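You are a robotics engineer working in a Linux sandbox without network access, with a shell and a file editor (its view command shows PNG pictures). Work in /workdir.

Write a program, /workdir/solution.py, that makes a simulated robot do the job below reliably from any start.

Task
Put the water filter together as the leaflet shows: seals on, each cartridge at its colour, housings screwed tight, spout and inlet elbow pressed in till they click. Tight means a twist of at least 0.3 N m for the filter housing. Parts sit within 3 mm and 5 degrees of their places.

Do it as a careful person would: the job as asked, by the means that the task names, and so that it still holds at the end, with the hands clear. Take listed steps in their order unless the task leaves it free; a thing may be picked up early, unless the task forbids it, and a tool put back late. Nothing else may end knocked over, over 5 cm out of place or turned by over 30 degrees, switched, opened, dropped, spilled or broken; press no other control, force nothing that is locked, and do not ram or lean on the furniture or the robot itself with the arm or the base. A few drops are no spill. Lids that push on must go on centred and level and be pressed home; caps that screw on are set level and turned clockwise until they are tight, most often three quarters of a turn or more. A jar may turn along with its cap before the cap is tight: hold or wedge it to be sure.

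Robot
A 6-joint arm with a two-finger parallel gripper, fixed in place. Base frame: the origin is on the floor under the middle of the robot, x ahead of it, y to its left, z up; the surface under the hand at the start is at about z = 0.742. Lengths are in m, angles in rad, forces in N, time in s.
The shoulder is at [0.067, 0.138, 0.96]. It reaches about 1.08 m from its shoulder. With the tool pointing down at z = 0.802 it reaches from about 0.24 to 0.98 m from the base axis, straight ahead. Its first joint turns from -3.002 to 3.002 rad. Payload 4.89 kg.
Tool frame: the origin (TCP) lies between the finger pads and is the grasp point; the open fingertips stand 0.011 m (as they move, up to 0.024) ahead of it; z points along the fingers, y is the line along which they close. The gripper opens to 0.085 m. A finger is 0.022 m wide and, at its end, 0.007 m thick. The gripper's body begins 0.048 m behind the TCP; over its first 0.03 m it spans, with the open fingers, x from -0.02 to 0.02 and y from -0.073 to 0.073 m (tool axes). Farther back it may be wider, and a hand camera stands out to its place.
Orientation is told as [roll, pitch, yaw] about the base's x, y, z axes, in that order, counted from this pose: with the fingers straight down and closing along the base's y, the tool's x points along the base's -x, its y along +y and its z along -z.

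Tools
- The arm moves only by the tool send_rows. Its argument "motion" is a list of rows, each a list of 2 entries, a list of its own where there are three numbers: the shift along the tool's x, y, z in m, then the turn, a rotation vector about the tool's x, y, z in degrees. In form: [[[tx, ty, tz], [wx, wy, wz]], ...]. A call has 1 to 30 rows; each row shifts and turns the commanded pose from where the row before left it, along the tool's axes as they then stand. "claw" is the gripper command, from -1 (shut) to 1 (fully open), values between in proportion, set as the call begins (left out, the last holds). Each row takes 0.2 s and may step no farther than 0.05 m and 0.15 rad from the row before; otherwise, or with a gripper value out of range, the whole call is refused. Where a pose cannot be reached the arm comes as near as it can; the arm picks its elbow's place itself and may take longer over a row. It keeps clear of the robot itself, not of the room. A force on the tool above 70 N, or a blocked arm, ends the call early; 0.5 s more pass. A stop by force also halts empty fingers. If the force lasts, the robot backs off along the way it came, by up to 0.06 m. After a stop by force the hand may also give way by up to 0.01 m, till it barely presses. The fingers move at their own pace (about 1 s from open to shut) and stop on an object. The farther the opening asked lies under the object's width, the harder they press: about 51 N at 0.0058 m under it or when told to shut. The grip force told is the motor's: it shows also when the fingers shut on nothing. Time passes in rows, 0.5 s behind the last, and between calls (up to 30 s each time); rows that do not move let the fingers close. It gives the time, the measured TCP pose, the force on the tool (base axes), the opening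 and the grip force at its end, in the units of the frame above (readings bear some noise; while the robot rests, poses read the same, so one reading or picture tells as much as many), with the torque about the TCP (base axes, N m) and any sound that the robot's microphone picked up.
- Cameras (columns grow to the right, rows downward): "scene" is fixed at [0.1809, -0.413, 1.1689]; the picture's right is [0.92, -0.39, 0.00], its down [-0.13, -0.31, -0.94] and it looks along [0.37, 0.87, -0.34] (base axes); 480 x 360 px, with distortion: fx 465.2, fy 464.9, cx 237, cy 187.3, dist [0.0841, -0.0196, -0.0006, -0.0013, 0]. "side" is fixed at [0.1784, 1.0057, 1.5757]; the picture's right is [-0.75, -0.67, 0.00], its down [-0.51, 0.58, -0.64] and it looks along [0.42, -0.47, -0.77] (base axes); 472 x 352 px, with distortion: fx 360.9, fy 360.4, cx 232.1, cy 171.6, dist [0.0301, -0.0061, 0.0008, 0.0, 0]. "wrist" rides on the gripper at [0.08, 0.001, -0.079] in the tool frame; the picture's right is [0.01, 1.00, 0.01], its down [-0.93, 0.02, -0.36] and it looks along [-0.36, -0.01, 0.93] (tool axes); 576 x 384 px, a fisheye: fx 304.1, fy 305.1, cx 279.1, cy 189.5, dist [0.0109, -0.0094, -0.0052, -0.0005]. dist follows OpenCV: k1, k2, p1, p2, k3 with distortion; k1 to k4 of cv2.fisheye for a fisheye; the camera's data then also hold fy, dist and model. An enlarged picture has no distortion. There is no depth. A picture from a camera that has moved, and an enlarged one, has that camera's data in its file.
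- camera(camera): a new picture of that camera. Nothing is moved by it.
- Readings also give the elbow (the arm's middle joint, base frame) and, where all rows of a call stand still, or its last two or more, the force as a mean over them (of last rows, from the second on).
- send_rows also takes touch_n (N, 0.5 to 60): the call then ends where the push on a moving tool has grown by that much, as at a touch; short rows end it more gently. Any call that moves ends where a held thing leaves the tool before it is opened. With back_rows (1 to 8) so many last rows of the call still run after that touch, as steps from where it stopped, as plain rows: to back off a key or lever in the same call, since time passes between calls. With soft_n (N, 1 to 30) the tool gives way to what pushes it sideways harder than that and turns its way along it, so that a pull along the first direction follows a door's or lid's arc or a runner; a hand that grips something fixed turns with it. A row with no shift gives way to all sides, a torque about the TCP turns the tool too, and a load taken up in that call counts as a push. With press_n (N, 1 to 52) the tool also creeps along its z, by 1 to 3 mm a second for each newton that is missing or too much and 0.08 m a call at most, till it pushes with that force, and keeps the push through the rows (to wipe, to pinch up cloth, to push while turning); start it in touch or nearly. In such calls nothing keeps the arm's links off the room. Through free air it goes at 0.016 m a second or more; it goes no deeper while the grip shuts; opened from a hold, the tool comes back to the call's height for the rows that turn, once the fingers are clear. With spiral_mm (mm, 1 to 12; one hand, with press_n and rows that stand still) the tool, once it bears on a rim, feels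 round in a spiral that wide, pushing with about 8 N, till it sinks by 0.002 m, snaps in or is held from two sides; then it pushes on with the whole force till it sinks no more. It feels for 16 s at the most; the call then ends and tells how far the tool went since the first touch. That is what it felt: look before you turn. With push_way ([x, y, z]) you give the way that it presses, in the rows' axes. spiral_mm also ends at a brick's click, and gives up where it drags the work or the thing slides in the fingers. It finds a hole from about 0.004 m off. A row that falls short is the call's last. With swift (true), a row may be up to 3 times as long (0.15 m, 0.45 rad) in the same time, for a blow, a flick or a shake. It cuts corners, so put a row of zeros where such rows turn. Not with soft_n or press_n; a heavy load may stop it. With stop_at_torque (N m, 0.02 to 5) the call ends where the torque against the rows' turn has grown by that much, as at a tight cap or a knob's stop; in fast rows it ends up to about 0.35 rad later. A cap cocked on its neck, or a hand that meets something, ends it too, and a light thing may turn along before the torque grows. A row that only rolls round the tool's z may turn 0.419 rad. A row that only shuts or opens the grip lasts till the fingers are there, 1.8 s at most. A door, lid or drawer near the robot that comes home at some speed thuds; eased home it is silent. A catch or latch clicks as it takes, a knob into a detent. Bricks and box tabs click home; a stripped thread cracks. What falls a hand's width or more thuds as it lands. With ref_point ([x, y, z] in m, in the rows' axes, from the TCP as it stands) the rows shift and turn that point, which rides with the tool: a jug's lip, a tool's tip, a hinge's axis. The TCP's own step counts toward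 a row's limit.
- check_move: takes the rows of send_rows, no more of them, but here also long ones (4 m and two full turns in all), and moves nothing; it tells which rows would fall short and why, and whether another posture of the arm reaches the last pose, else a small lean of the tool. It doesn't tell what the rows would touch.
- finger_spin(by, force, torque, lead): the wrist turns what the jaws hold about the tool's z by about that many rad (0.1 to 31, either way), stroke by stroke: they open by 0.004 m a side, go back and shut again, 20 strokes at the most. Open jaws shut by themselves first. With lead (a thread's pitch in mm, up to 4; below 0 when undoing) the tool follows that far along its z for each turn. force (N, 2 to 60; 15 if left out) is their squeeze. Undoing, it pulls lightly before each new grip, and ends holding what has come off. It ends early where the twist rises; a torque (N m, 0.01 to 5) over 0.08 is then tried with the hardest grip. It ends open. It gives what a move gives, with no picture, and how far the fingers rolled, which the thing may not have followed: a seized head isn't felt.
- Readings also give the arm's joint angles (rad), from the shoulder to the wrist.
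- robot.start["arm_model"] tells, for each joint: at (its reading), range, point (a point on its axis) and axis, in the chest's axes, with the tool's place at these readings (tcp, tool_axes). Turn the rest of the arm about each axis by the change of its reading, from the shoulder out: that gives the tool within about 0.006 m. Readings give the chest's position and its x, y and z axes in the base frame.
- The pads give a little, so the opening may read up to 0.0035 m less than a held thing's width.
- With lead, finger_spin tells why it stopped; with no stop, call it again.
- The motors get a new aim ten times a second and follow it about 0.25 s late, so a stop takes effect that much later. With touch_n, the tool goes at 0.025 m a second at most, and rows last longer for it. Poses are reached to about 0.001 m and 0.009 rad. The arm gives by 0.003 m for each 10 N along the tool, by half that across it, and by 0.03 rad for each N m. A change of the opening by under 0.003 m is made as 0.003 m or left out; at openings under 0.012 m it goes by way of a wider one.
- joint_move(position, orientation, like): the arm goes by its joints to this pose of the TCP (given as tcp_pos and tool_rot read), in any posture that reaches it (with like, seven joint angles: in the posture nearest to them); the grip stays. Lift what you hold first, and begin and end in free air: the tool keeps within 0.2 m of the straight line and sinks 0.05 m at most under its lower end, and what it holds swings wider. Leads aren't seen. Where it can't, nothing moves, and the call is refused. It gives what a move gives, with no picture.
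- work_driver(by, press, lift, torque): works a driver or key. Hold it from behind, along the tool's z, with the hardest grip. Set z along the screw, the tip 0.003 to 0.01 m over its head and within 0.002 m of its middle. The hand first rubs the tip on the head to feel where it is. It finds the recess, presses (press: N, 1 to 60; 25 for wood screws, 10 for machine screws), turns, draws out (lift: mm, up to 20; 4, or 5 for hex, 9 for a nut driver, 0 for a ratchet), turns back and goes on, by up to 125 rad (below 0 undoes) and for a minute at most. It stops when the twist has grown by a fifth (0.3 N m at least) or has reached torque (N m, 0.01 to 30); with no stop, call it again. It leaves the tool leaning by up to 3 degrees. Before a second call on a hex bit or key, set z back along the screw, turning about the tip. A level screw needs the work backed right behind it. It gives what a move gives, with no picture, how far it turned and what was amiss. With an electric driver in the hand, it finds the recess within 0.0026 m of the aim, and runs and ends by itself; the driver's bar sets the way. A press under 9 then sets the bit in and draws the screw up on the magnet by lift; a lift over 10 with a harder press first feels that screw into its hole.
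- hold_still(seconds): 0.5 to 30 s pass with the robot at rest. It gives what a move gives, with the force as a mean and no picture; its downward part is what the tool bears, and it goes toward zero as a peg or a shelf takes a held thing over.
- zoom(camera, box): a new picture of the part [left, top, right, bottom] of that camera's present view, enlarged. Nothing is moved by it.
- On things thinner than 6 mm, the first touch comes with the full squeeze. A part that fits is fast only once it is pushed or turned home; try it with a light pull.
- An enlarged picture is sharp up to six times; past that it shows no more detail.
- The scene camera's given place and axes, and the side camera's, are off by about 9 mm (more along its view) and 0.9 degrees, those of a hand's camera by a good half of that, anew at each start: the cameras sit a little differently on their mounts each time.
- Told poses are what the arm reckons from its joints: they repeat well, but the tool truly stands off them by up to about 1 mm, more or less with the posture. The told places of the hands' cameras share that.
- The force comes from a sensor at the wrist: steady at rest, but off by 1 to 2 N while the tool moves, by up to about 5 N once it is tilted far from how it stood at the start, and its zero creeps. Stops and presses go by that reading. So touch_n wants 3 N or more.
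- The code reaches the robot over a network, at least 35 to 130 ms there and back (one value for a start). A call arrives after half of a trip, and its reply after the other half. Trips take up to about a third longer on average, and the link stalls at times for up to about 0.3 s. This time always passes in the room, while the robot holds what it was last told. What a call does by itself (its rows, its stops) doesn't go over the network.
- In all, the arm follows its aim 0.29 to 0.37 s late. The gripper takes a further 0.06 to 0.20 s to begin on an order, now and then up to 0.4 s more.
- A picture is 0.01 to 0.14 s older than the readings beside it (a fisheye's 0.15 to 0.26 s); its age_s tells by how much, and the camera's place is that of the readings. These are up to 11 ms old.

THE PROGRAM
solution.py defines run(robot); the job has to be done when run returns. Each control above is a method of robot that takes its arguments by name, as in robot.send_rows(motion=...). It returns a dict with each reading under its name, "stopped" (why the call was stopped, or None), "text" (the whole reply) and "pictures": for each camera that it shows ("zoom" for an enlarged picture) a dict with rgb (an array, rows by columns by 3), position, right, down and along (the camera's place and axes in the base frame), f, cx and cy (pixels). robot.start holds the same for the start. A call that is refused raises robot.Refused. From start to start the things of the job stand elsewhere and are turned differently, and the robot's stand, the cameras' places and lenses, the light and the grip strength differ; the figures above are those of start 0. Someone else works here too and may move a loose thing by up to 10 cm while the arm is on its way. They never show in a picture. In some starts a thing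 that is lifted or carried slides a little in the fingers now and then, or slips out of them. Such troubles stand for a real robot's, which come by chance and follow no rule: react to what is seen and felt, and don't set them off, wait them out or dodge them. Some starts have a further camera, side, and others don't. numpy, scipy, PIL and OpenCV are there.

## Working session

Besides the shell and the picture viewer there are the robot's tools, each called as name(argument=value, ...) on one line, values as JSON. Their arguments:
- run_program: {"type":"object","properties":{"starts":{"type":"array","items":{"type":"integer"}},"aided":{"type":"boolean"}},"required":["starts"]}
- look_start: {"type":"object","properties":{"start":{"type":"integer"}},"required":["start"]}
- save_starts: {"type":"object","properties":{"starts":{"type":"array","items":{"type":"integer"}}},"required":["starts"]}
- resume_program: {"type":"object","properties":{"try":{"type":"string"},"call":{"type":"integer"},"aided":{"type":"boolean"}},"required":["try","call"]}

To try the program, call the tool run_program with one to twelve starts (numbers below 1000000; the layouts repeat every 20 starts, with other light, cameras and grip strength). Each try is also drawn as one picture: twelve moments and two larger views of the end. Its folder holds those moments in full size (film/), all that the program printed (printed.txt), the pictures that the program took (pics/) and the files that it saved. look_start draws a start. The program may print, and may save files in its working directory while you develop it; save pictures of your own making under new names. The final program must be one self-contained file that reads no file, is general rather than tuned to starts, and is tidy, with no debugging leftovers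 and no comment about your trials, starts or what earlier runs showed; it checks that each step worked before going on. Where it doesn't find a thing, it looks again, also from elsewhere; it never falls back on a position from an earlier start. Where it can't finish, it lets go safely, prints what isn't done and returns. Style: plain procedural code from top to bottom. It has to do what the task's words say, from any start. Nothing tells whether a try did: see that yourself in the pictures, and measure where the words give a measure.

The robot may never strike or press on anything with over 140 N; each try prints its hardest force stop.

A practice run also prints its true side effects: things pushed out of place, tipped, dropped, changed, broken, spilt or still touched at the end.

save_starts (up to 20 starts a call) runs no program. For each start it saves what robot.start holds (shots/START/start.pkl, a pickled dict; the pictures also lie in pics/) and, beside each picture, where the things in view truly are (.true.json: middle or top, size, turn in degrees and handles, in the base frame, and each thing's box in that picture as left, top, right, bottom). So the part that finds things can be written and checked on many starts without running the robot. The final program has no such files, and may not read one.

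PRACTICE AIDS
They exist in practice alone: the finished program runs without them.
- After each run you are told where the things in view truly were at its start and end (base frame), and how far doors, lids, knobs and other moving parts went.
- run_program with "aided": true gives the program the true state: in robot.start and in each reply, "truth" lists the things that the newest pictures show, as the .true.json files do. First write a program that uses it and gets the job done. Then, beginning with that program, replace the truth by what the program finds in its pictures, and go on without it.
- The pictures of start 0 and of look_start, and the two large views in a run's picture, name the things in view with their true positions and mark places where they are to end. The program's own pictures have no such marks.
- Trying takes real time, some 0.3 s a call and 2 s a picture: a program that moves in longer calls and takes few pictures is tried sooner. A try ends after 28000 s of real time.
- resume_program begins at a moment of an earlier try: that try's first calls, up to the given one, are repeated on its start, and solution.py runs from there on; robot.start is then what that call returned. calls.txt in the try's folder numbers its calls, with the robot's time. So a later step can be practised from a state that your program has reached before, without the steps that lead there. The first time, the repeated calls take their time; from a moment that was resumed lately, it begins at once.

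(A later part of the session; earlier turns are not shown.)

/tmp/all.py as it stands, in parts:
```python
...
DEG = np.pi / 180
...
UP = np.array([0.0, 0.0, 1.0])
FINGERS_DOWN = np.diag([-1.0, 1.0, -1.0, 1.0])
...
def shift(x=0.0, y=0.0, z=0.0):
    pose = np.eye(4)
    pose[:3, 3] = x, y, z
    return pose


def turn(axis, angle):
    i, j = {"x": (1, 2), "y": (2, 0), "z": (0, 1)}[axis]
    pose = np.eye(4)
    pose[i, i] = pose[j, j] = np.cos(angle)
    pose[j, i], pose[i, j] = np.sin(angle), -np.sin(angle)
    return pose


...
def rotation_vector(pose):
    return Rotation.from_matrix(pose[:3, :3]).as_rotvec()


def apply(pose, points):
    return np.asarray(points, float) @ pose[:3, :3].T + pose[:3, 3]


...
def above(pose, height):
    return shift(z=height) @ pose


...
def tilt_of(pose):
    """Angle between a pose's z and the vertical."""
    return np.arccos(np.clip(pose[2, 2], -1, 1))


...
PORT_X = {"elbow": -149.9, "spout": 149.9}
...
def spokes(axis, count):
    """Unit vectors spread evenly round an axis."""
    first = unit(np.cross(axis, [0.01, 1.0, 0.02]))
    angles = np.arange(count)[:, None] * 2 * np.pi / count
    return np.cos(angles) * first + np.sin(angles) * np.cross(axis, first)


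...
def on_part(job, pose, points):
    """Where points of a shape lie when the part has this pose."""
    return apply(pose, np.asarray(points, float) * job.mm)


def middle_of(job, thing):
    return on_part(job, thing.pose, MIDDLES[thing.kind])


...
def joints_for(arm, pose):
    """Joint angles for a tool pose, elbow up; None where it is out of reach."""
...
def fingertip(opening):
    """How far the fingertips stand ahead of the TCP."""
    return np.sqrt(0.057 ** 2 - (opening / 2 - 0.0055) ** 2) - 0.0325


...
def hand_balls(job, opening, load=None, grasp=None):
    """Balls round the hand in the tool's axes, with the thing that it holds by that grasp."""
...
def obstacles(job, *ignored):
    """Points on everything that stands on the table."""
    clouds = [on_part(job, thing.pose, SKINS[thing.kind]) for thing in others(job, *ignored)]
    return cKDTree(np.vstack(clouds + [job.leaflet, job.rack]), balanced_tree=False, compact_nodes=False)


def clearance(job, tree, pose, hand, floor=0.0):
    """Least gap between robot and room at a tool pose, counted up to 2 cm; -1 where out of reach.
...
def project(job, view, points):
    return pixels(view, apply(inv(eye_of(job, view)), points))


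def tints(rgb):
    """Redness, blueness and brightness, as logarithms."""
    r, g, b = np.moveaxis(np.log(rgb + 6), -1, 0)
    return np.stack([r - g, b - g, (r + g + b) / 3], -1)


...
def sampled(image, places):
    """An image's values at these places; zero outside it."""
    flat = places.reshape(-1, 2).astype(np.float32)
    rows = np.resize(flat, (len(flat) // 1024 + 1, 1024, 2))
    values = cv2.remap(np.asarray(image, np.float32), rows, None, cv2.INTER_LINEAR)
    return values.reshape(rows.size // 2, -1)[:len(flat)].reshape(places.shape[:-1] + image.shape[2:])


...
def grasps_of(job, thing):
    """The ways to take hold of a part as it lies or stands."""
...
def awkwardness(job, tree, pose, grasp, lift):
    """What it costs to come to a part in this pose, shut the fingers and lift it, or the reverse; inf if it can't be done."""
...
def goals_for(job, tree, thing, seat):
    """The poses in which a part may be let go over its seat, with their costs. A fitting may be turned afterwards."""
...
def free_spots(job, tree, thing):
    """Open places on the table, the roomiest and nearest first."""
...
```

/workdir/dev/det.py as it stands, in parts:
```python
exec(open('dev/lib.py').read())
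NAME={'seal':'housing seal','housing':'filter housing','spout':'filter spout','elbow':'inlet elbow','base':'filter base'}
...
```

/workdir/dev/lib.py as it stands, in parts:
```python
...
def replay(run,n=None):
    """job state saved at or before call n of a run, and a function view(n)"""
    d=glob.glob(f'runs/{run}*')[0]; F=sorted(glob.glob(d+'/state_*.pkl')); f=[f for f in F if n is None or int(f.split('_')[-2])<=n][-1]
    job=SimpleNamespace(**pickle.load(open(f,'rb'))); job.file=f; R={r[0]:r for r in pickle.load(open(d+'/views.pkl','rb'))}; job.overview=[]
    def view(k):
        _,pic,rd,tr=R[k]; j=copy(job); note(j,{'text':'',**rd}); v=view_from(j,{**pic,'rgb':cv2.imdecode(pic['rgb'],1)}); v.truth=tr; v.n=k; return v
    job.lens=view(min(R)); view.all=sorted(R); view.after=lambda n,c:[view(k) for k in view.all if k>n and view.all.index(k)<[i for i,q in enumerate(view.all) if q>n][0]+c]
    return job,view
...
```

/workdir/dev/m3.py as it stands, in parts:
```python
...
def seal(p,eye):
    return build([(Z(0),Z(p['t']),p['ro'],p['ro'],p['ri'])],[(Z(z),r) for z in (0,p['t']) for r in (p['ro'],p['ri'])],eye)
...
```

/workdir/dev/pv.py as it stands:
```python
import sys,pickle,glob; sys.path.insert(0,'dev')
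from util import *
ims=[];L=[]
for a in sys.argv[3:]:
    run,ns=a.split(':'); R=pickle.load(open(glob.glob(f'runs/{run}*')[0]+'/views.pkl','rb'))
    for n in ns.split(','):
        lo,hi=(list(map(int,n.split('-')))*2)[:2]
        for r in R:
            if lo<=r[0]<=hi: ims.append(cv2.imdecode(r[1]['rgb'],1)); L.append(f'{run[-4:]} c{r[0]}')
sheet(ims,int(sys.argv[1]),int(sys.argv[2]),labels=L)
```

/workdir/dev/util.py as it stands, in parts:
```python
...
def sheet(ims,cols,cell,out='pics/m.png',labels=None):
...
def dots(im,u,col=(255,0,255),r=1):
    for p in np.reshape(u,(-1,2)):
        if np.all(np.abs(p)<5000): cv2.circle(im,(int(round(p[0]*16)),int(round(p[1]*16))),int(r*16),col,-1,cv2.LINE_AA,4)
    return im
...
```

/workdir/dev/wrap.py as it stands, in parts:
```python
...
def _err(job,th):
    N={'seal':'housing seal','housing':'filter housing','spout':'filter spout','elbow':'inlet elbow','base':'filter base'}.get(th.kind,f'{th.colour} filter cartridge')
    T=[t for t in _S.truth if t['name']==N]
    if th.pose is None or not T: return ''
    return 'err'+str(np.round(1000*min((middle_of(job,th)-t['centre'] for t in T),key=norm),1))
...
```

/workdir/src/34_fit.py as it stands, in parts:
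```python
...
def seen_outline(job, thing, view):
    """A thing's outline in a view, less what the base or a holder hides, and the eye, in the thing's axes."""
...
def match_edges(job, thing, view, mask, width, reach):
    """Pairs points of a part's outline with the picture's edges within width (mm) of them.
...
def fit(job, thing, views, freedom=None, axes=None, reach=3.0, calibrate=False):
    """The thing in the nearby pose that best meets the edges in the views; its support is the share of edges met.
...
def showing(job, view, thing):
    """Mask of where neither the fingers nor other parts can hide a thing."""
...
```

```bash
cd /workdir && tail -12 runs/023_start123/log.txt | cut -c1-220; echo; tail -14 runs/023_start124/log.txt | cut -c1-200; echo; grep -h -B3 -A4 "not where it was" runs/023_start12[14]/log.txt | cut -c1-160; grep -h -A2 "take seal" runs/023_*/log.txt | grep "in hand" | cut -c10-100
```

```text
 547 c310   push 52 proud 0.2
 547 c310 == housing real 846
 554 c316 measure housing True 0.73 (497.1 -68.8 758.7) t90 moved 1.1 err[-0.8 -0.7  0. ]
 554 c317 take housing w 52 cost 0.6 tilt 30 awk 0.6
 559 c320 MISHAP the housing is not where it was ['bring', 'take'] (561.3 -8.6 810.0) t150 0.0643 [-0.8, -0.2, 0.8]
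 574 c328 measure base True 0.70 (444.6 132.1 767.5) t0 moved 0.3 err[-0.4  0.1  0.7]
 603 c340 measure housing True 0.73 (438.5 -71.8 759.0) t89 moved 58.7 err[-0.5 -0.2  0.7]
 603 c341 take housing w 52 cost 0.0 tilt 40 awk 1.0
 619 c348   taken dz -0.2 open 53.1
 626 c351   in hand [0.5 0.  2. ] [-0.   4.3 -0. ] 0.89 err[ 0.2  3.9 -2.1] lean 49
 626 c352   base moved False 0.00 0 [0. 0. 0.]
 633 c356 MISHAP the housing does not go over its cartridge ['bring', 'set_on_base'] (365.1 142.4 875.3) t126 0.0531 [-0.2, 0.3, -2.0]

1186 c601   screw  -2.4/81.0/-0.16
1215 c622   screw  -1.3/43.9/-0.31
1231 c634 measure base True 0.84 (671.1 186.8 772.8) t0 moved 0.5 err[ 0.1 -0.2  1. ]
1248 c642   push 5 proud -1.0
1248 c642 == elbow real 3199
1260 c651 measure elbow True 0.81 (591.9 -153.3 760.6) t90 moved 1.8 err[-0.2 -0.7  1.1]
1260 c652 take elbow w 34 cost 0.0 tilt 40 awk 2.1
1285 c660   taken dz -0.2 open 34.0
1291 c663   in hand [-1.3 -0.5  0.6] [ 0.4 -0.2 -0. ] 0.95 err[-0.3 -0.7  0.6] lean 50
1291 c664   base moved False 0.55 95 [-0.  -0.9 -0. ]
1296 c666   seated (0.3 -0.2 1.8) t0 [-0.4, -1.5, -0.2]
1308 c674   seated (0.2 -0.1 1.2) t0 [-2.0, -2.0, -0.6]
1308 c674   turn 0.7 0.80
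1314 c678    ! ['heard: snap'] 

 513 c284 == housing real 795
 522 c290 measure housing True 0.86 (646.2 -197.9 777.0) t90 moved 2.1 err[0.1 0.3 0.2]
 522 c291 take housing w 56 cost 0.0 tilt 45 awk 1.2
 526 c294 MISHAP the housing is not where it was ['bring', 'take'] (538.2 -250.2 818.2) t135 0.0683 [0.4, 0.9, -1.2]
 544 c302 measure base True 0.72 (549.8 133.9 786.0) t0 moved 0.2 err[-0.2 -0.1 -0.3]
 566 c314 measure housing True 0.89 (599.4 -218.3 777.0) t90 moved 51.1 err[-0.4 -0.1  0.2]
 566 c315 take housing w 56 cost 0.0 tilt 20 awk 0.2
 584 c326   taken dz 0.8 open 54.9
--
 785 c408   taken dz 0.1 open 52.7
 806 c418 measure housing True 0.79 (509.6 541.4 763.3) t90 moved 3.3 err[ 0.2  1.1 -0.6]
 806 c418 take housing w 52 cost 0.0 tilt 45 awk 1.2
 811 c421 MISHAP the housing is not where it was ['bring', 'take'] (618.6 500.0 805.3) t135 0.064 [-0.1, -1.5, 3.0]
 827 c429 measure base True 0.76 (670.7 186.8 773.2) t0 moved 1.0 err[-0.3 -0.1  1.4]
 848 c441 measure housing True 0.83 (634.1 487.1 764.2) t90 moved 135.8 err[-1.   0.2 -0.2]
 848 c442 aside housing
 848 c442 take housing w 52 cost 0.0 tilt 0 awk 0.0
  in hand [-3.7  3.7  5.3] [-13.4  -6.6  -2.4] 0.80 err[-0.5  1.8 -1.5] lean 0
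   in hand [-0.3  2.   7.2] [-16.4  -3.5  -0.1] 0.73 err[ 4.8  1.4 -3.9] lean 0
   in hand [0. 0. 0.] [-0. -0.  0.] 0.56 err[-2.1  1.2  1.9] lean 0
  in hand [ 1.4 -1.7  4. ] [ 8.  -5.2 -1.2] 0.97 err[ 0.7 -0.  -2.3] lean 0
   in hand [1.4 1.4 6.2] [-12.9  -0.9   1. ] 0.88 err[-1.5 -2.8 -1.3] lean 0
   in hand [-2.8  3.3  5.4] [-12.9  -5.3  -1.9] 0.78 err[ 0.6 -1.6 -1.9] lean 1
  in hand [0. 0. 0.] [-0.  0. -0.] 0.51 err[-0.2  4.2  2. ] lean 0
   in hand [-3.   1.8  5. ] [-13.2  -5.3  -2. ] 0.76 err[-1.  -4.5 -2.7] lean 1
   in hand [1.  3.4 7.1] [-14.5  -5.5   0.8] 0.81 err[-1.9  0.5 -2. ] lean 0
   in hand [0.6 2.6 4.6] [-10.   -4.9   0.7] 0.83 err[-0.2 -3.  -2.6] lean 0
   in hand [-3.9  3.4  4.6] [-13.4  -7.6  -2.6] 0.78 err[ 1.8  3.8 -3.4] lean 1
   in hand [0. 0. 0.] [-0. -0. -0.] 0.49 err[-8.1 -1.4 -0.5] lean 0
   in hand [0. 0. 0.] [-0. -0.  0.] 0.37 err[-2.9  3.5  2.8] lean 1
   in hand [-0.5  2.8  6.9] [-15.9  -4.8  -0.3] 0.69 err[ 0.8  4.8 -2.6] lean 0
   in hand [0. 0. 0.] [0. 0. 0.] 0.40 err[-2.5  3.2  4.1] lean 0
  in hand [0. 0. 0.] [ 0. -0. -0.] 0.36 err[0. 5. 4.] lean 1
   in hand [0. 0. 0.] [-0. -0.  0.] 0.65 err[-4.9 -0.9  3.3] lean 1
   in hand [-2.6  3.5  4.8] [-11.5  -5.8  -1.8] 0.78 err[ 0.6 -0.8 -0.5] lean 0
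```

```bash
cd /workdir && grep -l "stop_at_torque\|finger_spin" runs/0[01]*/solution.py; for r in $(grep -l "stop_at_torque\|finger_spin" runs/0[01]*/solution.py | tail -2); do echo $r; cut -c1-200 $(dirname $r)/printed.txt | tail -32; done; sed -n '/== housing/,$p' runs/023_start124/log.txt | cut -c1-150 | grep -v "measure base" | head -48
```

```text
runs/009_start0/solution.py
runs/010_start0/solution.py
runs/011_start0/solution.py
runs/012_start0/solution.py
runs/013_start0/solution.py
runs/014_start0/solution.py
runs/013_start0/solution.py
regrip [584.9 672.2 845.5] [-0.3, 0.1, 0.3] [0.01, -0.03, 0.0] 0.0177 
turned [585.2 672.1 845.6] [0.0, -0.8, -0.1] [-0.01, 0.03, 0.0] 0.0177 
yaw off 118.16618429033183
press 10 [585.3 671.9 845.4] [-2.2, -2.5, 10.3] [-0.05, 0.07, 0.0] 0.0177 
press 20 [585.4 671.8 845.3] [-3.8, -3.7, 20.5] [-0.17, 0.19, 0.01] 0.0177 
press 30 [585.6 671.6 844. ] [-6.3, -6.3, 29.0] [-0.12, 0.14, 0.02] 0.0177 heard: snap
press 45 [585.6 671.7 838. ] [-7.7, -8.1, 40.0] [-0.17, 0.19, 0.03] 0.0177 
turned [585.2 671.5 837.8] [-0.8, 0.1, -0.2] [0.05, -0.03, -0.36] 0.0177 stopped in row 2: the torque grew by the amount asked
pull [585.1 671.6 837.7] [-1.5, 0.0, 0.1] [0.05, -0.06, -0.23] 0.0177 stopped in row 1: the force on the tool changed by as much as was asked
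score -0.1903496998151881 45.00000000011542 54.708869773595445
picked [552.4  96.  781. ] [-2.6, -1.4, 6.4] [0.24, -0.14, 0.33] 0.0081 
touch 0.8819343444660348 [546.8 356.7 867.6] [-0.4, -0.7, 1.3] [0.04, -0.05, 0.02] 0.0081 stopped in row 12: the force on the tool changed by as much as was asked
press5 [546.8 356.3 867.5] [-0.5, -0.6, 3.6] [0.11, -0.1, -0.01] 0.0081 
regrip [558.2 373.7 915.4] [-0.1, -0.4, -0.2] [0.04, -0.05, 0.01] 0.0081 
turned [558.4 373.6 915.4] [-0.8, 0.0, 0.2] [-0.01, -0.1, 0.01] 0.0081 
press 10 [558.9 373.7 915.2] [-1.2, -0.5, 10.8] [-0.07, 0.17, 0.01] 0.0081 
press 20 [559.2 374.  915.1] [-2.8, -1.2, 21.0] [-0.09, 0.29, 0.0] 0.0081 
press 30 [560.  373.5 914.4] [0.9, -1.9, 29.6] [-0.06, 0.27, 0.0] 0.0081 heard: snap
press 45 [560.  373.5 914.3] [-2.3, -3.3, 44.2] [-0.1, 0.27, -0.02] 0.0081 
runs/014_start0/solution.py
start [571.7 522.4 884.4] [-0.4, -4.7, 7.9] [0.0, 0.01, 0.06] 0.054 
dict_keys(['stopped', 'text', 'clock', 'tcp_pos', 'tool_rot', 'ft_force', 'mean force', 'wrist_torque', 'opening', 'finger_force', 'joint angles', 'elbow', 'chest position', 'chest axes', 'truth', 'pi
spin [571.5 522.3 882. ] [-0.1, 0.0, 0.0] [-0.02, -0.01, 0.02] 0.0669 fingers rolled: 9.006|strokes: 4
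145.2 [0.611 0.667 1.354 2.035 1.571 2.489]
spin [572.2 522.7 881.4] [-0.4, -0.2, 0.1] [0.02, -0.07, 0.02] 0.0672 fingers rolled: 2.007|strokes: 3|stopped: the twist at the wrist rose to the torque asked for
172.0 [0.613 0.674 1.34  2.016 1.574 0.911]
spin [572.5 522.7 881.8] [-0.8, -0.2, 0.1] [0.01, -0.11, 0.02] 0.0672 fingers rolled: 0.0|strokes: 2|stopped: the twist at the wrist rose to the torque asked for
185.0 [0.613 0.674 1.34  2.014 1.573 0.976]
grip [572.3 522.9 882.1] [-3.3, 1.1, 0.2] [-0.05, -0.11, -0.02] 0.0543 
turn -0.494 [572.2 522.8 882.1] [-1.0, -0.4, -0.2] [0.04, -0.05, 0.01] 0.0543 stopped in row 3: the torque grew by the amount asked
turn -0.485 [572.2 522.9 882.1] [-0.5, 0.8, 0.0] [-0.03, -0.1, -0.14] 0.0543 stopped in row 3: the torque grew by the amount asked
turn -0.476 [572.3 523.  882.1] [-0.3, 0.8, 0.3] [-0.03, -0.08, -0.13] 0.054 stopped in row 3: the torque grew by the amount asked
turn -0.466 [572.3 523.1 882.1] [-0.4, 0.6, 0.2] [0.01, -0.08, -0.2] 0.054 stopped in row 3: the torque grew by the amount asked
turn -0.461 [572.4 523.2 882.1] [-0.8, 0.2, 0.0] [0.0, -0.12, 0.06] 0.054 stopped in row 3: the torque grew by the amount asked
turn -0.447 [572.4 523.3 882.1] [-0.3, 0.6, 0.0] [-0.06, -0.02, -0.3] 0.054 stopped in row 3: the torque grew by the amount asked
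turn -0.438 [572.5 523.4 882.1] [-0.4, -0.1, 0.0] [0.04, -0.09, -0.03] 0.054 stopped in row 3: the torque grew by the amount asked
turn -0.424 [572.2 523.3 882.2] [-0.5, 0.3, 0.2] [0.0, -0.07, -0.34] 0.054 stopped in row 3: the torque grew by the amount asked
 554 c295 == housing real 845
 562 c301 measure housing True 0.69 (841.0 -118.6 764.0) t92 moved 0.6 err[-0.   0.6 -1.4]
 562 c302 take housing w 52 cost 0.0 tilt 45 awk 1.2
 583 c309   taken dz 0.1 open 51.7
 590 c312   in hand [-0.5 -0.4 -1. ] [ 0.2  1.5 -0.2] 0.71 err[-1.2 -1.6  0.9] lean 46
 590 c313   base moved False 0.62 60 [-0.3  0.3 -0. ]
 598 c317   seated (0.7 -0.3 9.6) t0 [3.1, 4.7, 2.3]
 629 c329   screw  2.9/85.7/0.07
 650 c337   screw  2.9/82.8/0.06
 670 c344   screw  2.9/80.4/0.09
 683 c350   screw  -2.4/80.8/-0.23
 712 c371   screw  -1.3/43.5/-0.40
 749 c390   push 5 proud -0.3
 749 c390 == housing real 1624
 758 c396 measure housing True 0.70 (828.8 370.4 763.5) t90 moved 2.9 err[ 0.2 -1.2 -0.9]
 758 c397 aside housing
 758 c397 take housing w 52 cost 0.0 tilt 20 awk 0.2
 785 c408   taken dz 0.1 open 52.7
 806 c418 measure housing True 0.79 (509.6 541.4 763.3) t90 moved 3.3 err[ 0.2  1.1 -0.6]
 806 c418 take housing w 52 cost 0.0 tilt 45 awk 1.2
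 811 c421 MISHAP the housing is not where it was ['bring', 'take'] (618.6 500.0 805.3) t135 0.064 [-0.1, -1.5, 3.0]
 848 c441 measure housing True 0.83 (634.1 487.1 764.2) t90 moved 135.8 err[-1.   0.2 -0.2]
 848 c442 aside housing
 848 c442 take housing w 52 cost 0.0 tilt 0 awk 0.0
 867 c449   taken dz -0.3 open 52.1
 886 c459 measure housing True 0.73 (520.2 555.6 763.9) t90 moved 0.8 err[ 0.4 -0.2 -0.4]
 886 c459 take housing w 52 cost 0.0 tilt 45 awk 1.2
 903 c468   taken dz 0.5 open 51.7
 910 c471   in hand [ 0.5 -0.7  1.5] [ 0.3  3.7 -0.3] 0.83 err[ 1.9 -3.  -1. ] lean 45
 910 c472   base moved False 0.00 0 [0. 0. 0.]
 920 c477   seated (0.2 0.2 7.2) t0 [2.4, 4.3, -0.4]
 948 c487   screw  2.9/86.3/0.06
 967 c494   screw  2.9/83.8/0.06
 989 c500   screw  2.9/81.1/0.06
1004 c508   screw  -2.3/80.7/-0.23
1062 c545   push 5 proud -0.8
1062 c545 == housing real 2421
1070 c551 measure housing True 0.77 (554.8 -103.6 762.5) t90 moved 0.7 err[ 0.2  0.8 -1.4]
1070 c552 take housing w 52 cost 0.0 tilt 45 awk 1.2
1088 c562   taken dz -0.3 open 53.1
1097 c566   in hand [ 0.6 -0.9 -1. ] [ 0.4  1.3 -0.5] 0.89 err[ 1.4 -0.1  0.8] lean 45
1097 c567   base moved False 0.78 74 [-0.1 -1.4 -0. ]
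1105 c571   seated (-0.4 -1.9 8.4) t0 [2.8, -1.0, -0.6]
1135 c583   screw  2.9/86.9/0.05
1155 c589   screw  2.9/84.1/0.07
1173 c595   screw  2.9/81.1/0.07
1186 c601   screw  -2.4/81.0/-0.16
1215 c622   screw  -1.3/43.9/-0.31
```

```bash
cd /workdir && cat > /tmp/t3.py <<'EOF'
exec(open('dev/lib.py').read())
ims=[]
for run,n in (('023_start123',351),('023_start124',471),('023_start122',458)):
    job,view=replay(run,n-1); v=view(n); th=job.load; th.pose=v.tool@inv(job.grasp)
    pads = v.tool @ shift(z=fingertip(job.hold.width) - 0.01)
    g=fit(job,th,[v],(3, 0.7, 4, 0.03, 0.1, 0.03),pads)
    im=cv2.resize(v.rgb.astype(np.uint8),None,fx=1,fy=1)
    for t,c in ((th,(255,255,0)),(g,(255,0,255))):
        dots(im,project(job,v,on_part(job,t.pose,seen_outline(job,t,v)[0][:,:3])),c,.8)
    ims.append(im); print(v.rgb.shape,g.support,np.round(rotation_vector(inv(v.tool)@g.pose@inv(th.pose)@v.tool)/DEG,1))
sheet(ims,3,480)
EOF
python /tmp/t3.py
```

```text
(576, 576, 3) 0.8852459016393442 [ 0.1  0.7 -0.2]
(576, 576, 3) 0.7666666666666667 [ 0.3  0.5 -0.3]
(576, 576, 3) 0.828125 [-0.   1.1  0. ]
```

View /workdir/pics/m.png

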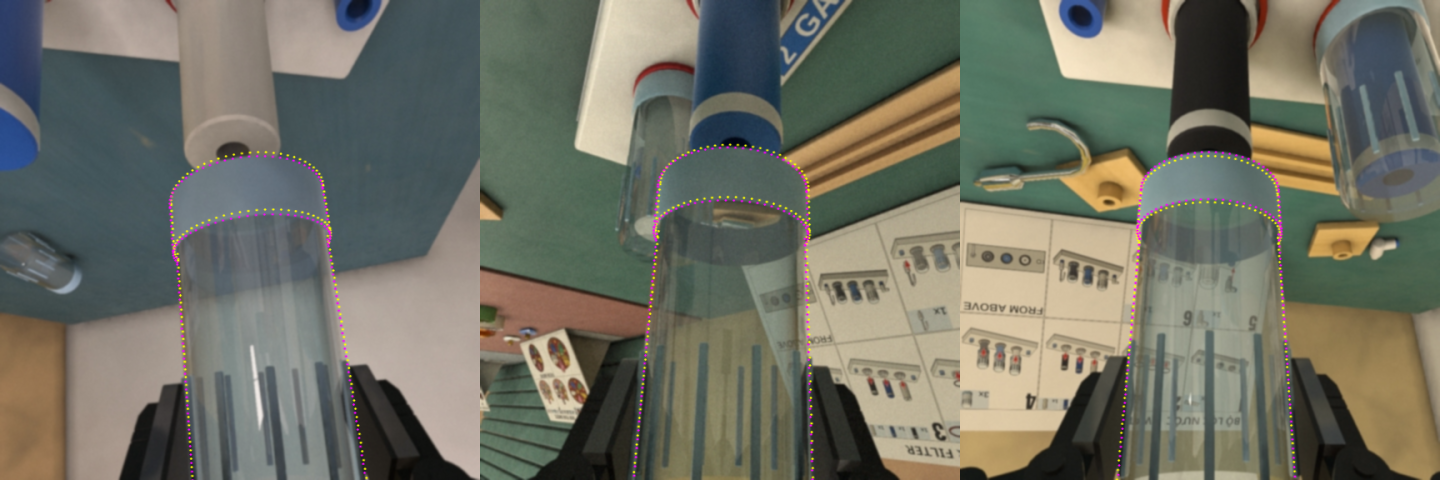

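```bash
cd /workdir && cat > /tmp/t3.py <<'EOF'
exec(open('dev/lib.py').read())
import re
ims=[];L=[]
for run in ('023_start120','023_start122','023_start123','023_start124','023_start125'):
  T=open(f'runs/{run}/log.txt').read()
  for n in list(map(int,re.findall(r'c(\d+)   in hand',T)))[:3]:
    job,view=replay(run,n-1); v=view(n); th=job.load; th.pose=v.tool@inv(job.grasp)
    im=v.rgb.astype(np.uint8).copy()
    dots(im,project(job,v,on_part(job,th.pose,seen_outline(job,th,v)[0][:,:3])),(255,255,0),1.2)
    ims.append(im); L.append(f'{run[-3:]} {n} o{v.opening*1000:.1f} dz{1000*(inv(job.hold.pose)@job.grasp)[2,3]:.1f} s{job.mm*1000:.2f}')
sheet(ims,5,290,labels=L)
EOF
python /tmp/t3.py; cat runs/021_start10[12]/printed.txt | cut -c1-100
```

```text
0 5 tip -2.8 0 open 6.3 6.3 F59 up 29 tilt 2 back [ 2. -1.  0.]
90 5 tip -3.1 0 open 6.9 6.9 F15 up 29 tilt 3 back [-3. -1.  0.]
0 3.5 tip -2.8 1 open 3.6 3.6 F62 up 29 tilt 2 back [2. 3. 0.]
90 3.5 tip -2.7 0 open 6.3 6.3 F62 up 29 tilt 2 back [-2.  0.  0.]
0 2 tip -2.7 0 open 3.6 3.6 F61 up 29 tilt 3 back [2. 3. 0.]
90 2 tip -2.7 0 open 5.9 5.9 F64 up 27 tilt 6 back [-3.  2.  0.]
90 5 tip -2.0 0 open 6.3 6.3 F60 up 28 tilt 5 back [-3. -2.  0.]
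90 3.5 tip -1.8 0 open 5.9 5.9 F63 up 27 tilt 4 back [-3.  2.  0.]
45 4.3 tip -2.9 0 open 5.3 5.3 F12 up 25 tilt 7 back [-1.  4.  0.]
0 5 tip -2.8 1 open 6.0 6.0 F15 up 29 tilt 3 back [ 0. -3.  0.]
90 5 tip -3.0 1 open 6.0 6.0 F18 up 30 tilt 3 back [-3. -1.  0.]
0 3.5 tip -2.8 0 open 3.5 3.5 F34 up 29 tilt 2 back [-1.  3.  0.]
90 3.5 tip -2.9 0 open 6.0 6.0 F90 up 29 tilt 2 back [-3. -1.  0.]
0 2 tip -2.6 0 open 6.0 6.0 F93 up 30 tilt 2 back [ 2. -3.  0.]
90 2 tip -3.9 0 open 6.0 6.0 F93 up 29 tilt 2 back [-3.  1.  0.]
90 5 tip -2.5 0 open 6.0 6.0 F91 up 32 tilt 7 back [-2.  2.  0.]
90 3.5 tip -2.0 0 open 5.5 5.5 F92 up 29 tilt 3 back [-3. -3.  0.]
45 4.3 tip -2.7 1 open 5.3 5.3 F17 up 30 tilt 2 back [0. 5. 0.]
```

View /workdir/pics/m.png

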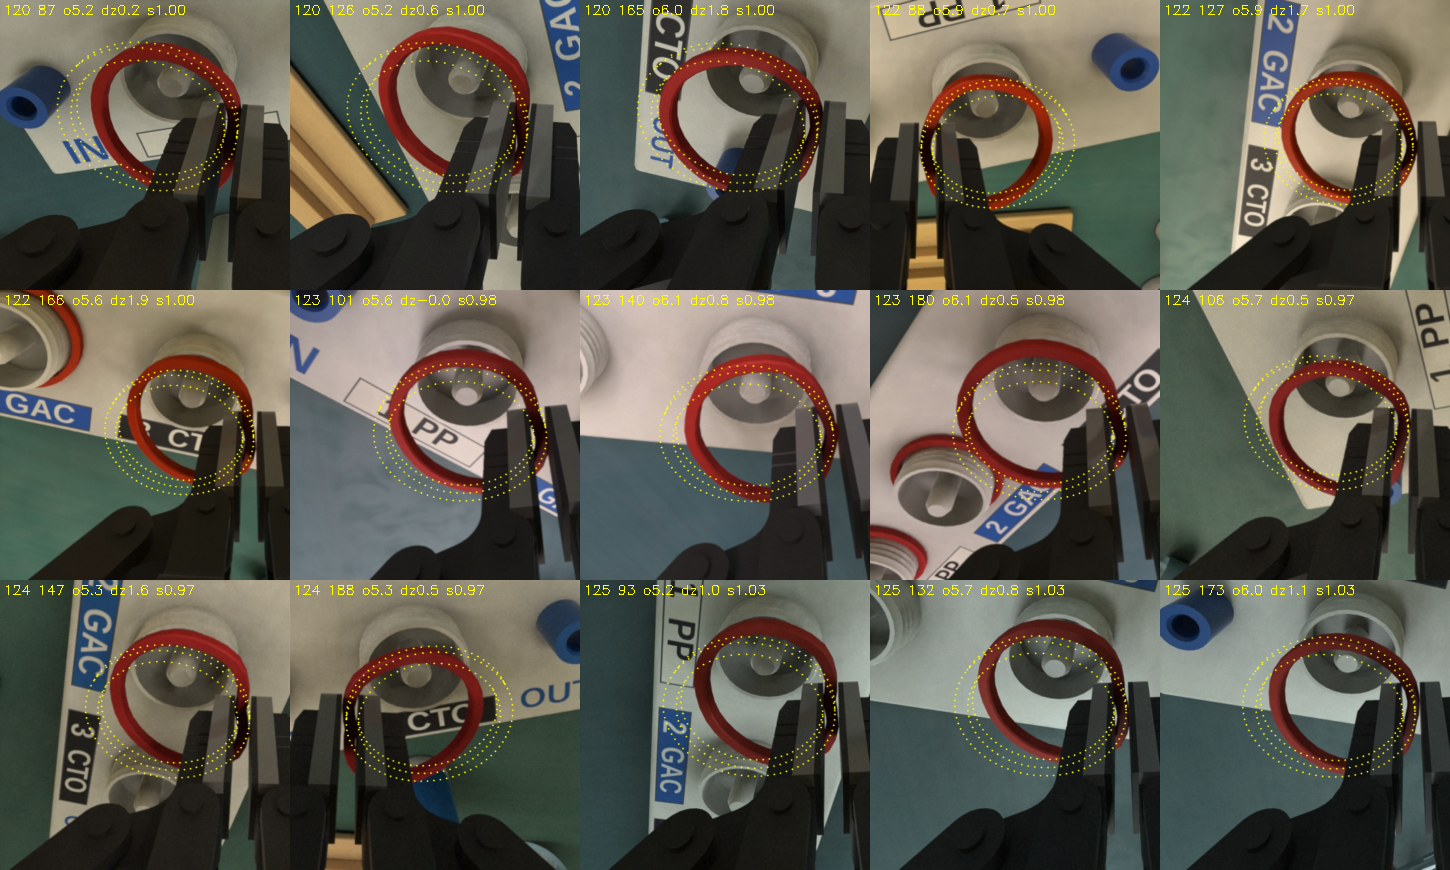

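```bash
cd /workdir && cat > /tmp/t3.py <<'EOF'
exec(open('dev/lib.py').read())
import re
def ring_middle(job, view, seal):
    ways, radii = spokes(UP, 48), np.arange(14, 38, 0.5)
    places = project(job, view, on_part(job, seal.pose, radii[:, None, None] * ways + 2 * UP))
    red = ndimage.gaussian_filter1d(sampled(tints(view.rgb)[..., 0] > 0.55, places), 5, axis=0, mode="constant")
    x, y, _ = ways.T
    terms, out, fitted = np.c_[x, y, x * x - y * y, 2 * x * y], radii[red.argmax(0)] - 25.5, np.zeros(4)
    for tolerance in (8, 4, 2, 1):
        weighted = terms.T * (red.max(0) > 0.4) / (1 + ((out - terms @ fitted) / tolerance) ** 2)
        fitted = np.linalg.solve(weighted @ terms + np.eye(4), weighted @ out)
    return fitted,(red.max(0) > 0.4).mean()
for run in ('023_start120','023_start121','023_start122','023_start123','023_start124','023_start125'):
  T=open(f'runs/{run}/log.txt').read()
  for n in list(map(int,re.findall(r'c(\d+)   in hand',T)))[:3]:
    job,view=replay(run,n-1); v=view(n); th=job.load; th.pose=v.tool@inv(job.grasp)
    t=min((apply(inv(th.pose),t['centre'])*1000 for t in v.truth if t['name']=='housing seal'),key=norm)
    f,s=ring_middle(job,v,th); print(run[-3:],np.round(t,1),np.round(f,1),'%.2f'%s,'err %.1f'%norm(f[:2]-t[:2]))
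EOF
python /tmp/t3.py
```

```text
120 [-2.9  4.6 -2.1] [-3.7  4.5 -1.5  2.4] 0.85 err 0.8
120 [ 0.3  6.2 -1.6] [ 1.8  4.7  0.6 -3.5] 0.73 err 2.1
120 [ 2.3  0.8 -0.2] [ 3.6  3.1  1.  -0.9] 0.83 err 2.6
121 [2.2 1.2 0.1] [ 3.1  3.5  1.6 -1.2] 0.88 err 2.4
121 [-3.  -4.  -3.2] [-5.1 -1.2 -3.8 -1.6] 0.81 err 3.4
121 [ 1.7 -2.1 -1.7] [ 4.2 -3.4 -2.   1.9] 0.85 err 2.8
122 [ 2.7 -3.2 -0.2] [ 2.4 -3.9  1.7  2.2] 0.88 err 0.8
122 [ 3.9  1.  -0.7] [ 4.6  1.3 -2.1 -0.4] 0.88 err 0.7
122 [-2.2 -4.4 -3.4] [-3.8 -4.6 -1.5 -3.5] 0.88 err 1.6
123 [-4.8  1.7 -0.3] [-4.2  2.8  0.4  2.8] 0.88 err 1.3
123 [4.7 0.1 0.5] [ 5.2  0.8 -2.6 -0.1] 0.88 err 0.9
123 [ 5.5 -6.1  2.2] [ 3.3 -5.2  1.4 -0.8] 0.88 err 2.4
124 [-3.5 -2.8 -1. ] [-2.  -4.6  2.   0.8] 0.88 err 2.3
124 [ 5.4  3.4 -2.6] [ 5.5  1.8 -3.6  0.1] 0.88 err 1.5
124 [-1.6 -3.7 -2.4] [-4.1 -4.2 -1.6 -1.4] 0.88 err 2.6
125 [ 0.4 -5.  -2.2] [-0.5 -5.  -0.4 -2.9] 0.73 err 0.9
125 [-1.2 -4.8 -1.5] [-4.3 -4.9 -1.  -3. ] 0.81 err 3.1
125 [ 3.  -0.7 -2.6] [ 5.7  3.1  0.6 -2.1] 0.77 err 4.6
```

```bash
cd /workdir && sed -i 's/ways + 2 \* UP/ways + 0.5 * UP/' /tmp/t3.py && python /tmp/t3.py | awk '{printf "%s ", $NF}'; tail -8 runs/023_start120/log.txt | cut -c1-150; tail -8 runs/023_start125/log.txt | cut -c1-150; python dev/pv.py 4 330 023_start120:512-518,537 023_start125:533-539,558
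```

```text
0.7 2.2 1.9 1.7 3.5 2.1 0.2 0.4 1.6 1.4 0.2 3.1 1.9 1.7 2.6 2.4 2.9 3.9  957 c508 == elbow real 2420
 970 c517 measure elbow True 0.92 (790.7 665.4 751.7) t89 moved 0.4 err[ 1.  -0.1  0.2]
 970 c518 aside elbow
 970 c518 MISHAP the hand cannot get at the elbow ['bring', 'put_aside', 'move_aside'] (777.1 483.6 944.0) t166 0.0 [0.0, -0.6, 0.2]
1003 c526 measure base True 0.88 (574.7 520.8 778.3) t1 moved 0.5 err[ 0.6 -0.2  0.3]
1016 c535 measure elbow True 0.93 (790.8 665.4 752.0) t90 moved 0.3 err[1.  0.  0.3]
1016 c536 aside elbow
1016 c536 MISHAP the hand cannot get at the elbow ['bring', 'put_aside', 'move_aside'] (725.7 653.9 952.0) t159 0.0 [0.8, -0.2, 0.8]
1026 c529 == elbow real 2796
1038 c538 measure elbow True 0.93 (669.9 -524.1 756.2) t90 moved 0.2 err[-0.  -0.3 -0.3]
1038 c539 aside elbow
1038 c539 MISHAP the hand cannot get at the elbow ['bring', 'put_aside', 'move_aside'] (693.7 -544.7 967.3) t174 0.0 [0.8, -0.5, 0.9]
1064 c547 measure base True 0.85 (376.6 -460.3 769.4) t0 moved 0.2 err[-0.4 -0.3  0.2]
1076 c556 measure elbow True 0.94 (669.8 -524.0 756.1) t90 moved 0.2 err[-0.  -0.1 -0.2]
1076 c557 aside elbow
1076 c557 MISHAP the hand cannot get at the elbow ['bring', 'put_aside', 'move_aside'] (660.2 -375.8 929.8) t139 0.0 [0.2, -1.6, 0.1]
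```

View /workdir/pics/m.png

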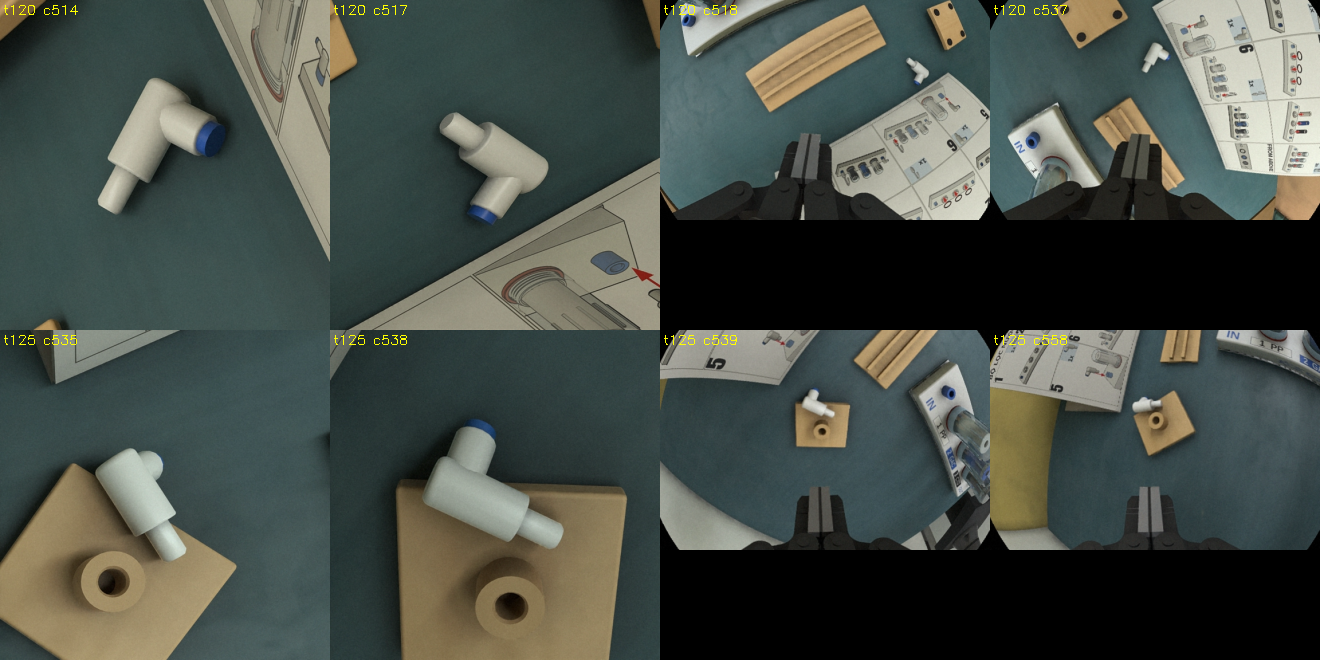

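```bash
cd /workdir && cat > /tmp/t4.py <<'EOF'
exec(open('dev/lib.py').read())
for run,n in (('023_start120',518),('023_start125',539)):
    job,view=replay(run,n); th=[t for t in job.things if t.kind=='elbow'][0]; tree=obstacles(job,th)
    print(run,np.round(th.pose[:3],3).tolist(),norm(middle_of(job,th)[:2]-job.arm.shoulder[:2]))
    G=grasps_of(job,th); ok=[]
    for g in G:
        tool=th.pose@g.pose; r=joints_for(job.arm,tool) is not None; a=awkwardness(job,tree,th.pose,g,.04)
        if r: ok.append('w%.0f h%.0f ang%.0f c%.1f/%.1f a%.1f'%(g.width*1e3,1000*apply(g.pose,[0,0,.02])[2],tilt_of(g.pose@FINGERS_DOWN)/DEG,1000*clearance(job,tree,tool,hand_balls(job,g.opening),.006),1000*clearance(job,tree,above(tool,.04),hand_balls(job,g.width),.006),a))
    print(len(G),len(ok),[o for o in ok if 'inf' not in o][:20],[o for o in ok if 'inf' in o][:14])
    seat=shift(PORT_X['elbow']*job.mm,0,2*job.mm)@turn('z',np.pi); print(len(goals_for(job,tree,th,seat)),len(free_spots(job,tree,th)))
EOF
python /tmp/t4.py
```

```text
023_start120 [[0.58, -0.039, 0.814, 0.791], [-0.811, 0.072, 0.581, 0.665], [-0.081, -0.997, 0.01, 0.752]] 1.012293705654026
92 21 [] ['w35 h42 ang149 c-26.0/-57.8 ainf', 'w35 h43 ang144 c-14.8/-55.4 ainf', 'w35 h44 ang139 c-51.2/-51.1 ainf', 'w35 h44 ang134 c-45.2/-42.5 ainf', 'w35 h44 ang129 c-37.2/-23.1 ainf', 'w35 h44 ang124 c-24.2/0.0 ainf', 'w35 h44 ang119 c-3.8/17.6 ainf', 'w35 h42 ang149 c-26.0/-57.8 ainf', 'w35 h43 ang144 c-14.8/-55.4 ainf', 'w35 h44 ang139 c-51.2/-51.1 ainf', 'w35 h44 ang134 c-45.2/-42.5 ainf', 'w35 h44 ang129 c-37.2/-23.1 ainf', 'w35 h44 ang124 c-24.2/0.0 ainf', 'w35 h44 ang119 c-3.8/17.6 ainf']
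9 151
023_start125 [[-0.317, 0.329, 0.89, 0.67], [-0.611, 0.647, -0.456, -0.524], [-0.725, -0.688, -0.004, 0.756]] 0.8304970564664065
68 37 ['w18 h23 ang90 c-1.9/20.0 a3.1', 'w18 h26 ang110 c-1.8/20.0 a3.3', 'w18 h23 ang90 c-1.9/20.0 a3.1', 'w18 h26 ang110 c-1.8/20.0 a3.3'] ['w18 h42 ang90 c-3.0/20.0 ainf', 'w18 h39 ang70 c-3.4/20.0 ainf', 'w18 h46 ang110 c-3.4/20.0 ainf', 'w18 h44 ang150 c-48.9/-48.5 ainf', 'w18 h45 ang145 c-32.1/-32.1 ainf', 'w18 h46 ang140 c-15.7/-15.4 ainf', 'w18 h47 ang135 c-12.6/1.4 ainf', 'w18 h47 ang130 c-7.7/18.1 ainf', 'w18 h47 ang125 c-4.8/20.0 ainf', 'w18 h47 ang120 c-3.4/20.0 ainf', 'w18 h42 ang90 c-3.0/20.0 ainf', 'w18 h46 ang110 c-3.4/20.0 ainf', 'w18 h47 ang120 c-3.4/20.0 ainf', 'w18 h47 ang125 c-4.8/20.0 ainf']
9 196
```

```bash
cd /workdir && cat >> dev/lib.py <<'EOF'
def marked(job,v,g):
    """outline points: green where an edge was met, magenta where not"""
    m=showing(job,v,g); e,_=seen_outline(job,g,v); u=project(job,v,on_part(job,g.pose,e[:,:3])); im=v.rgb.astype(np.uint8).copy(); dots(im,u[sampled(m,u)>.99],(255,0,255),1)
    k=match_edges(job,g,v,m,.7,0)
    if k:
        u=project(job,v,on_part(job,g.pose,k.points)); ok=abs(((u-k.seen)*k.normal).sum(1))/k.per_mm<max(.6,1/k.per_mm); dots(im,u[ok],(0,255,0),1)
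    return im
EOF
cat > /tmp/t1.py <<'EOF'
exec(open('dev/lib.py').read())
ims=[]
for run,n in (('023_start122',348),('023_start123',322)):
    job,view=replay(run,n); V=view.after(n,2); g=fit(job,job.base,V); print(g.support); ims+=[marked(job,v,g) for v in V]
sheet(ims[:3],3,520)
EOF
python /tmp/t1.py
```

```text
0.6431535269709544
0.6763565891472868
```

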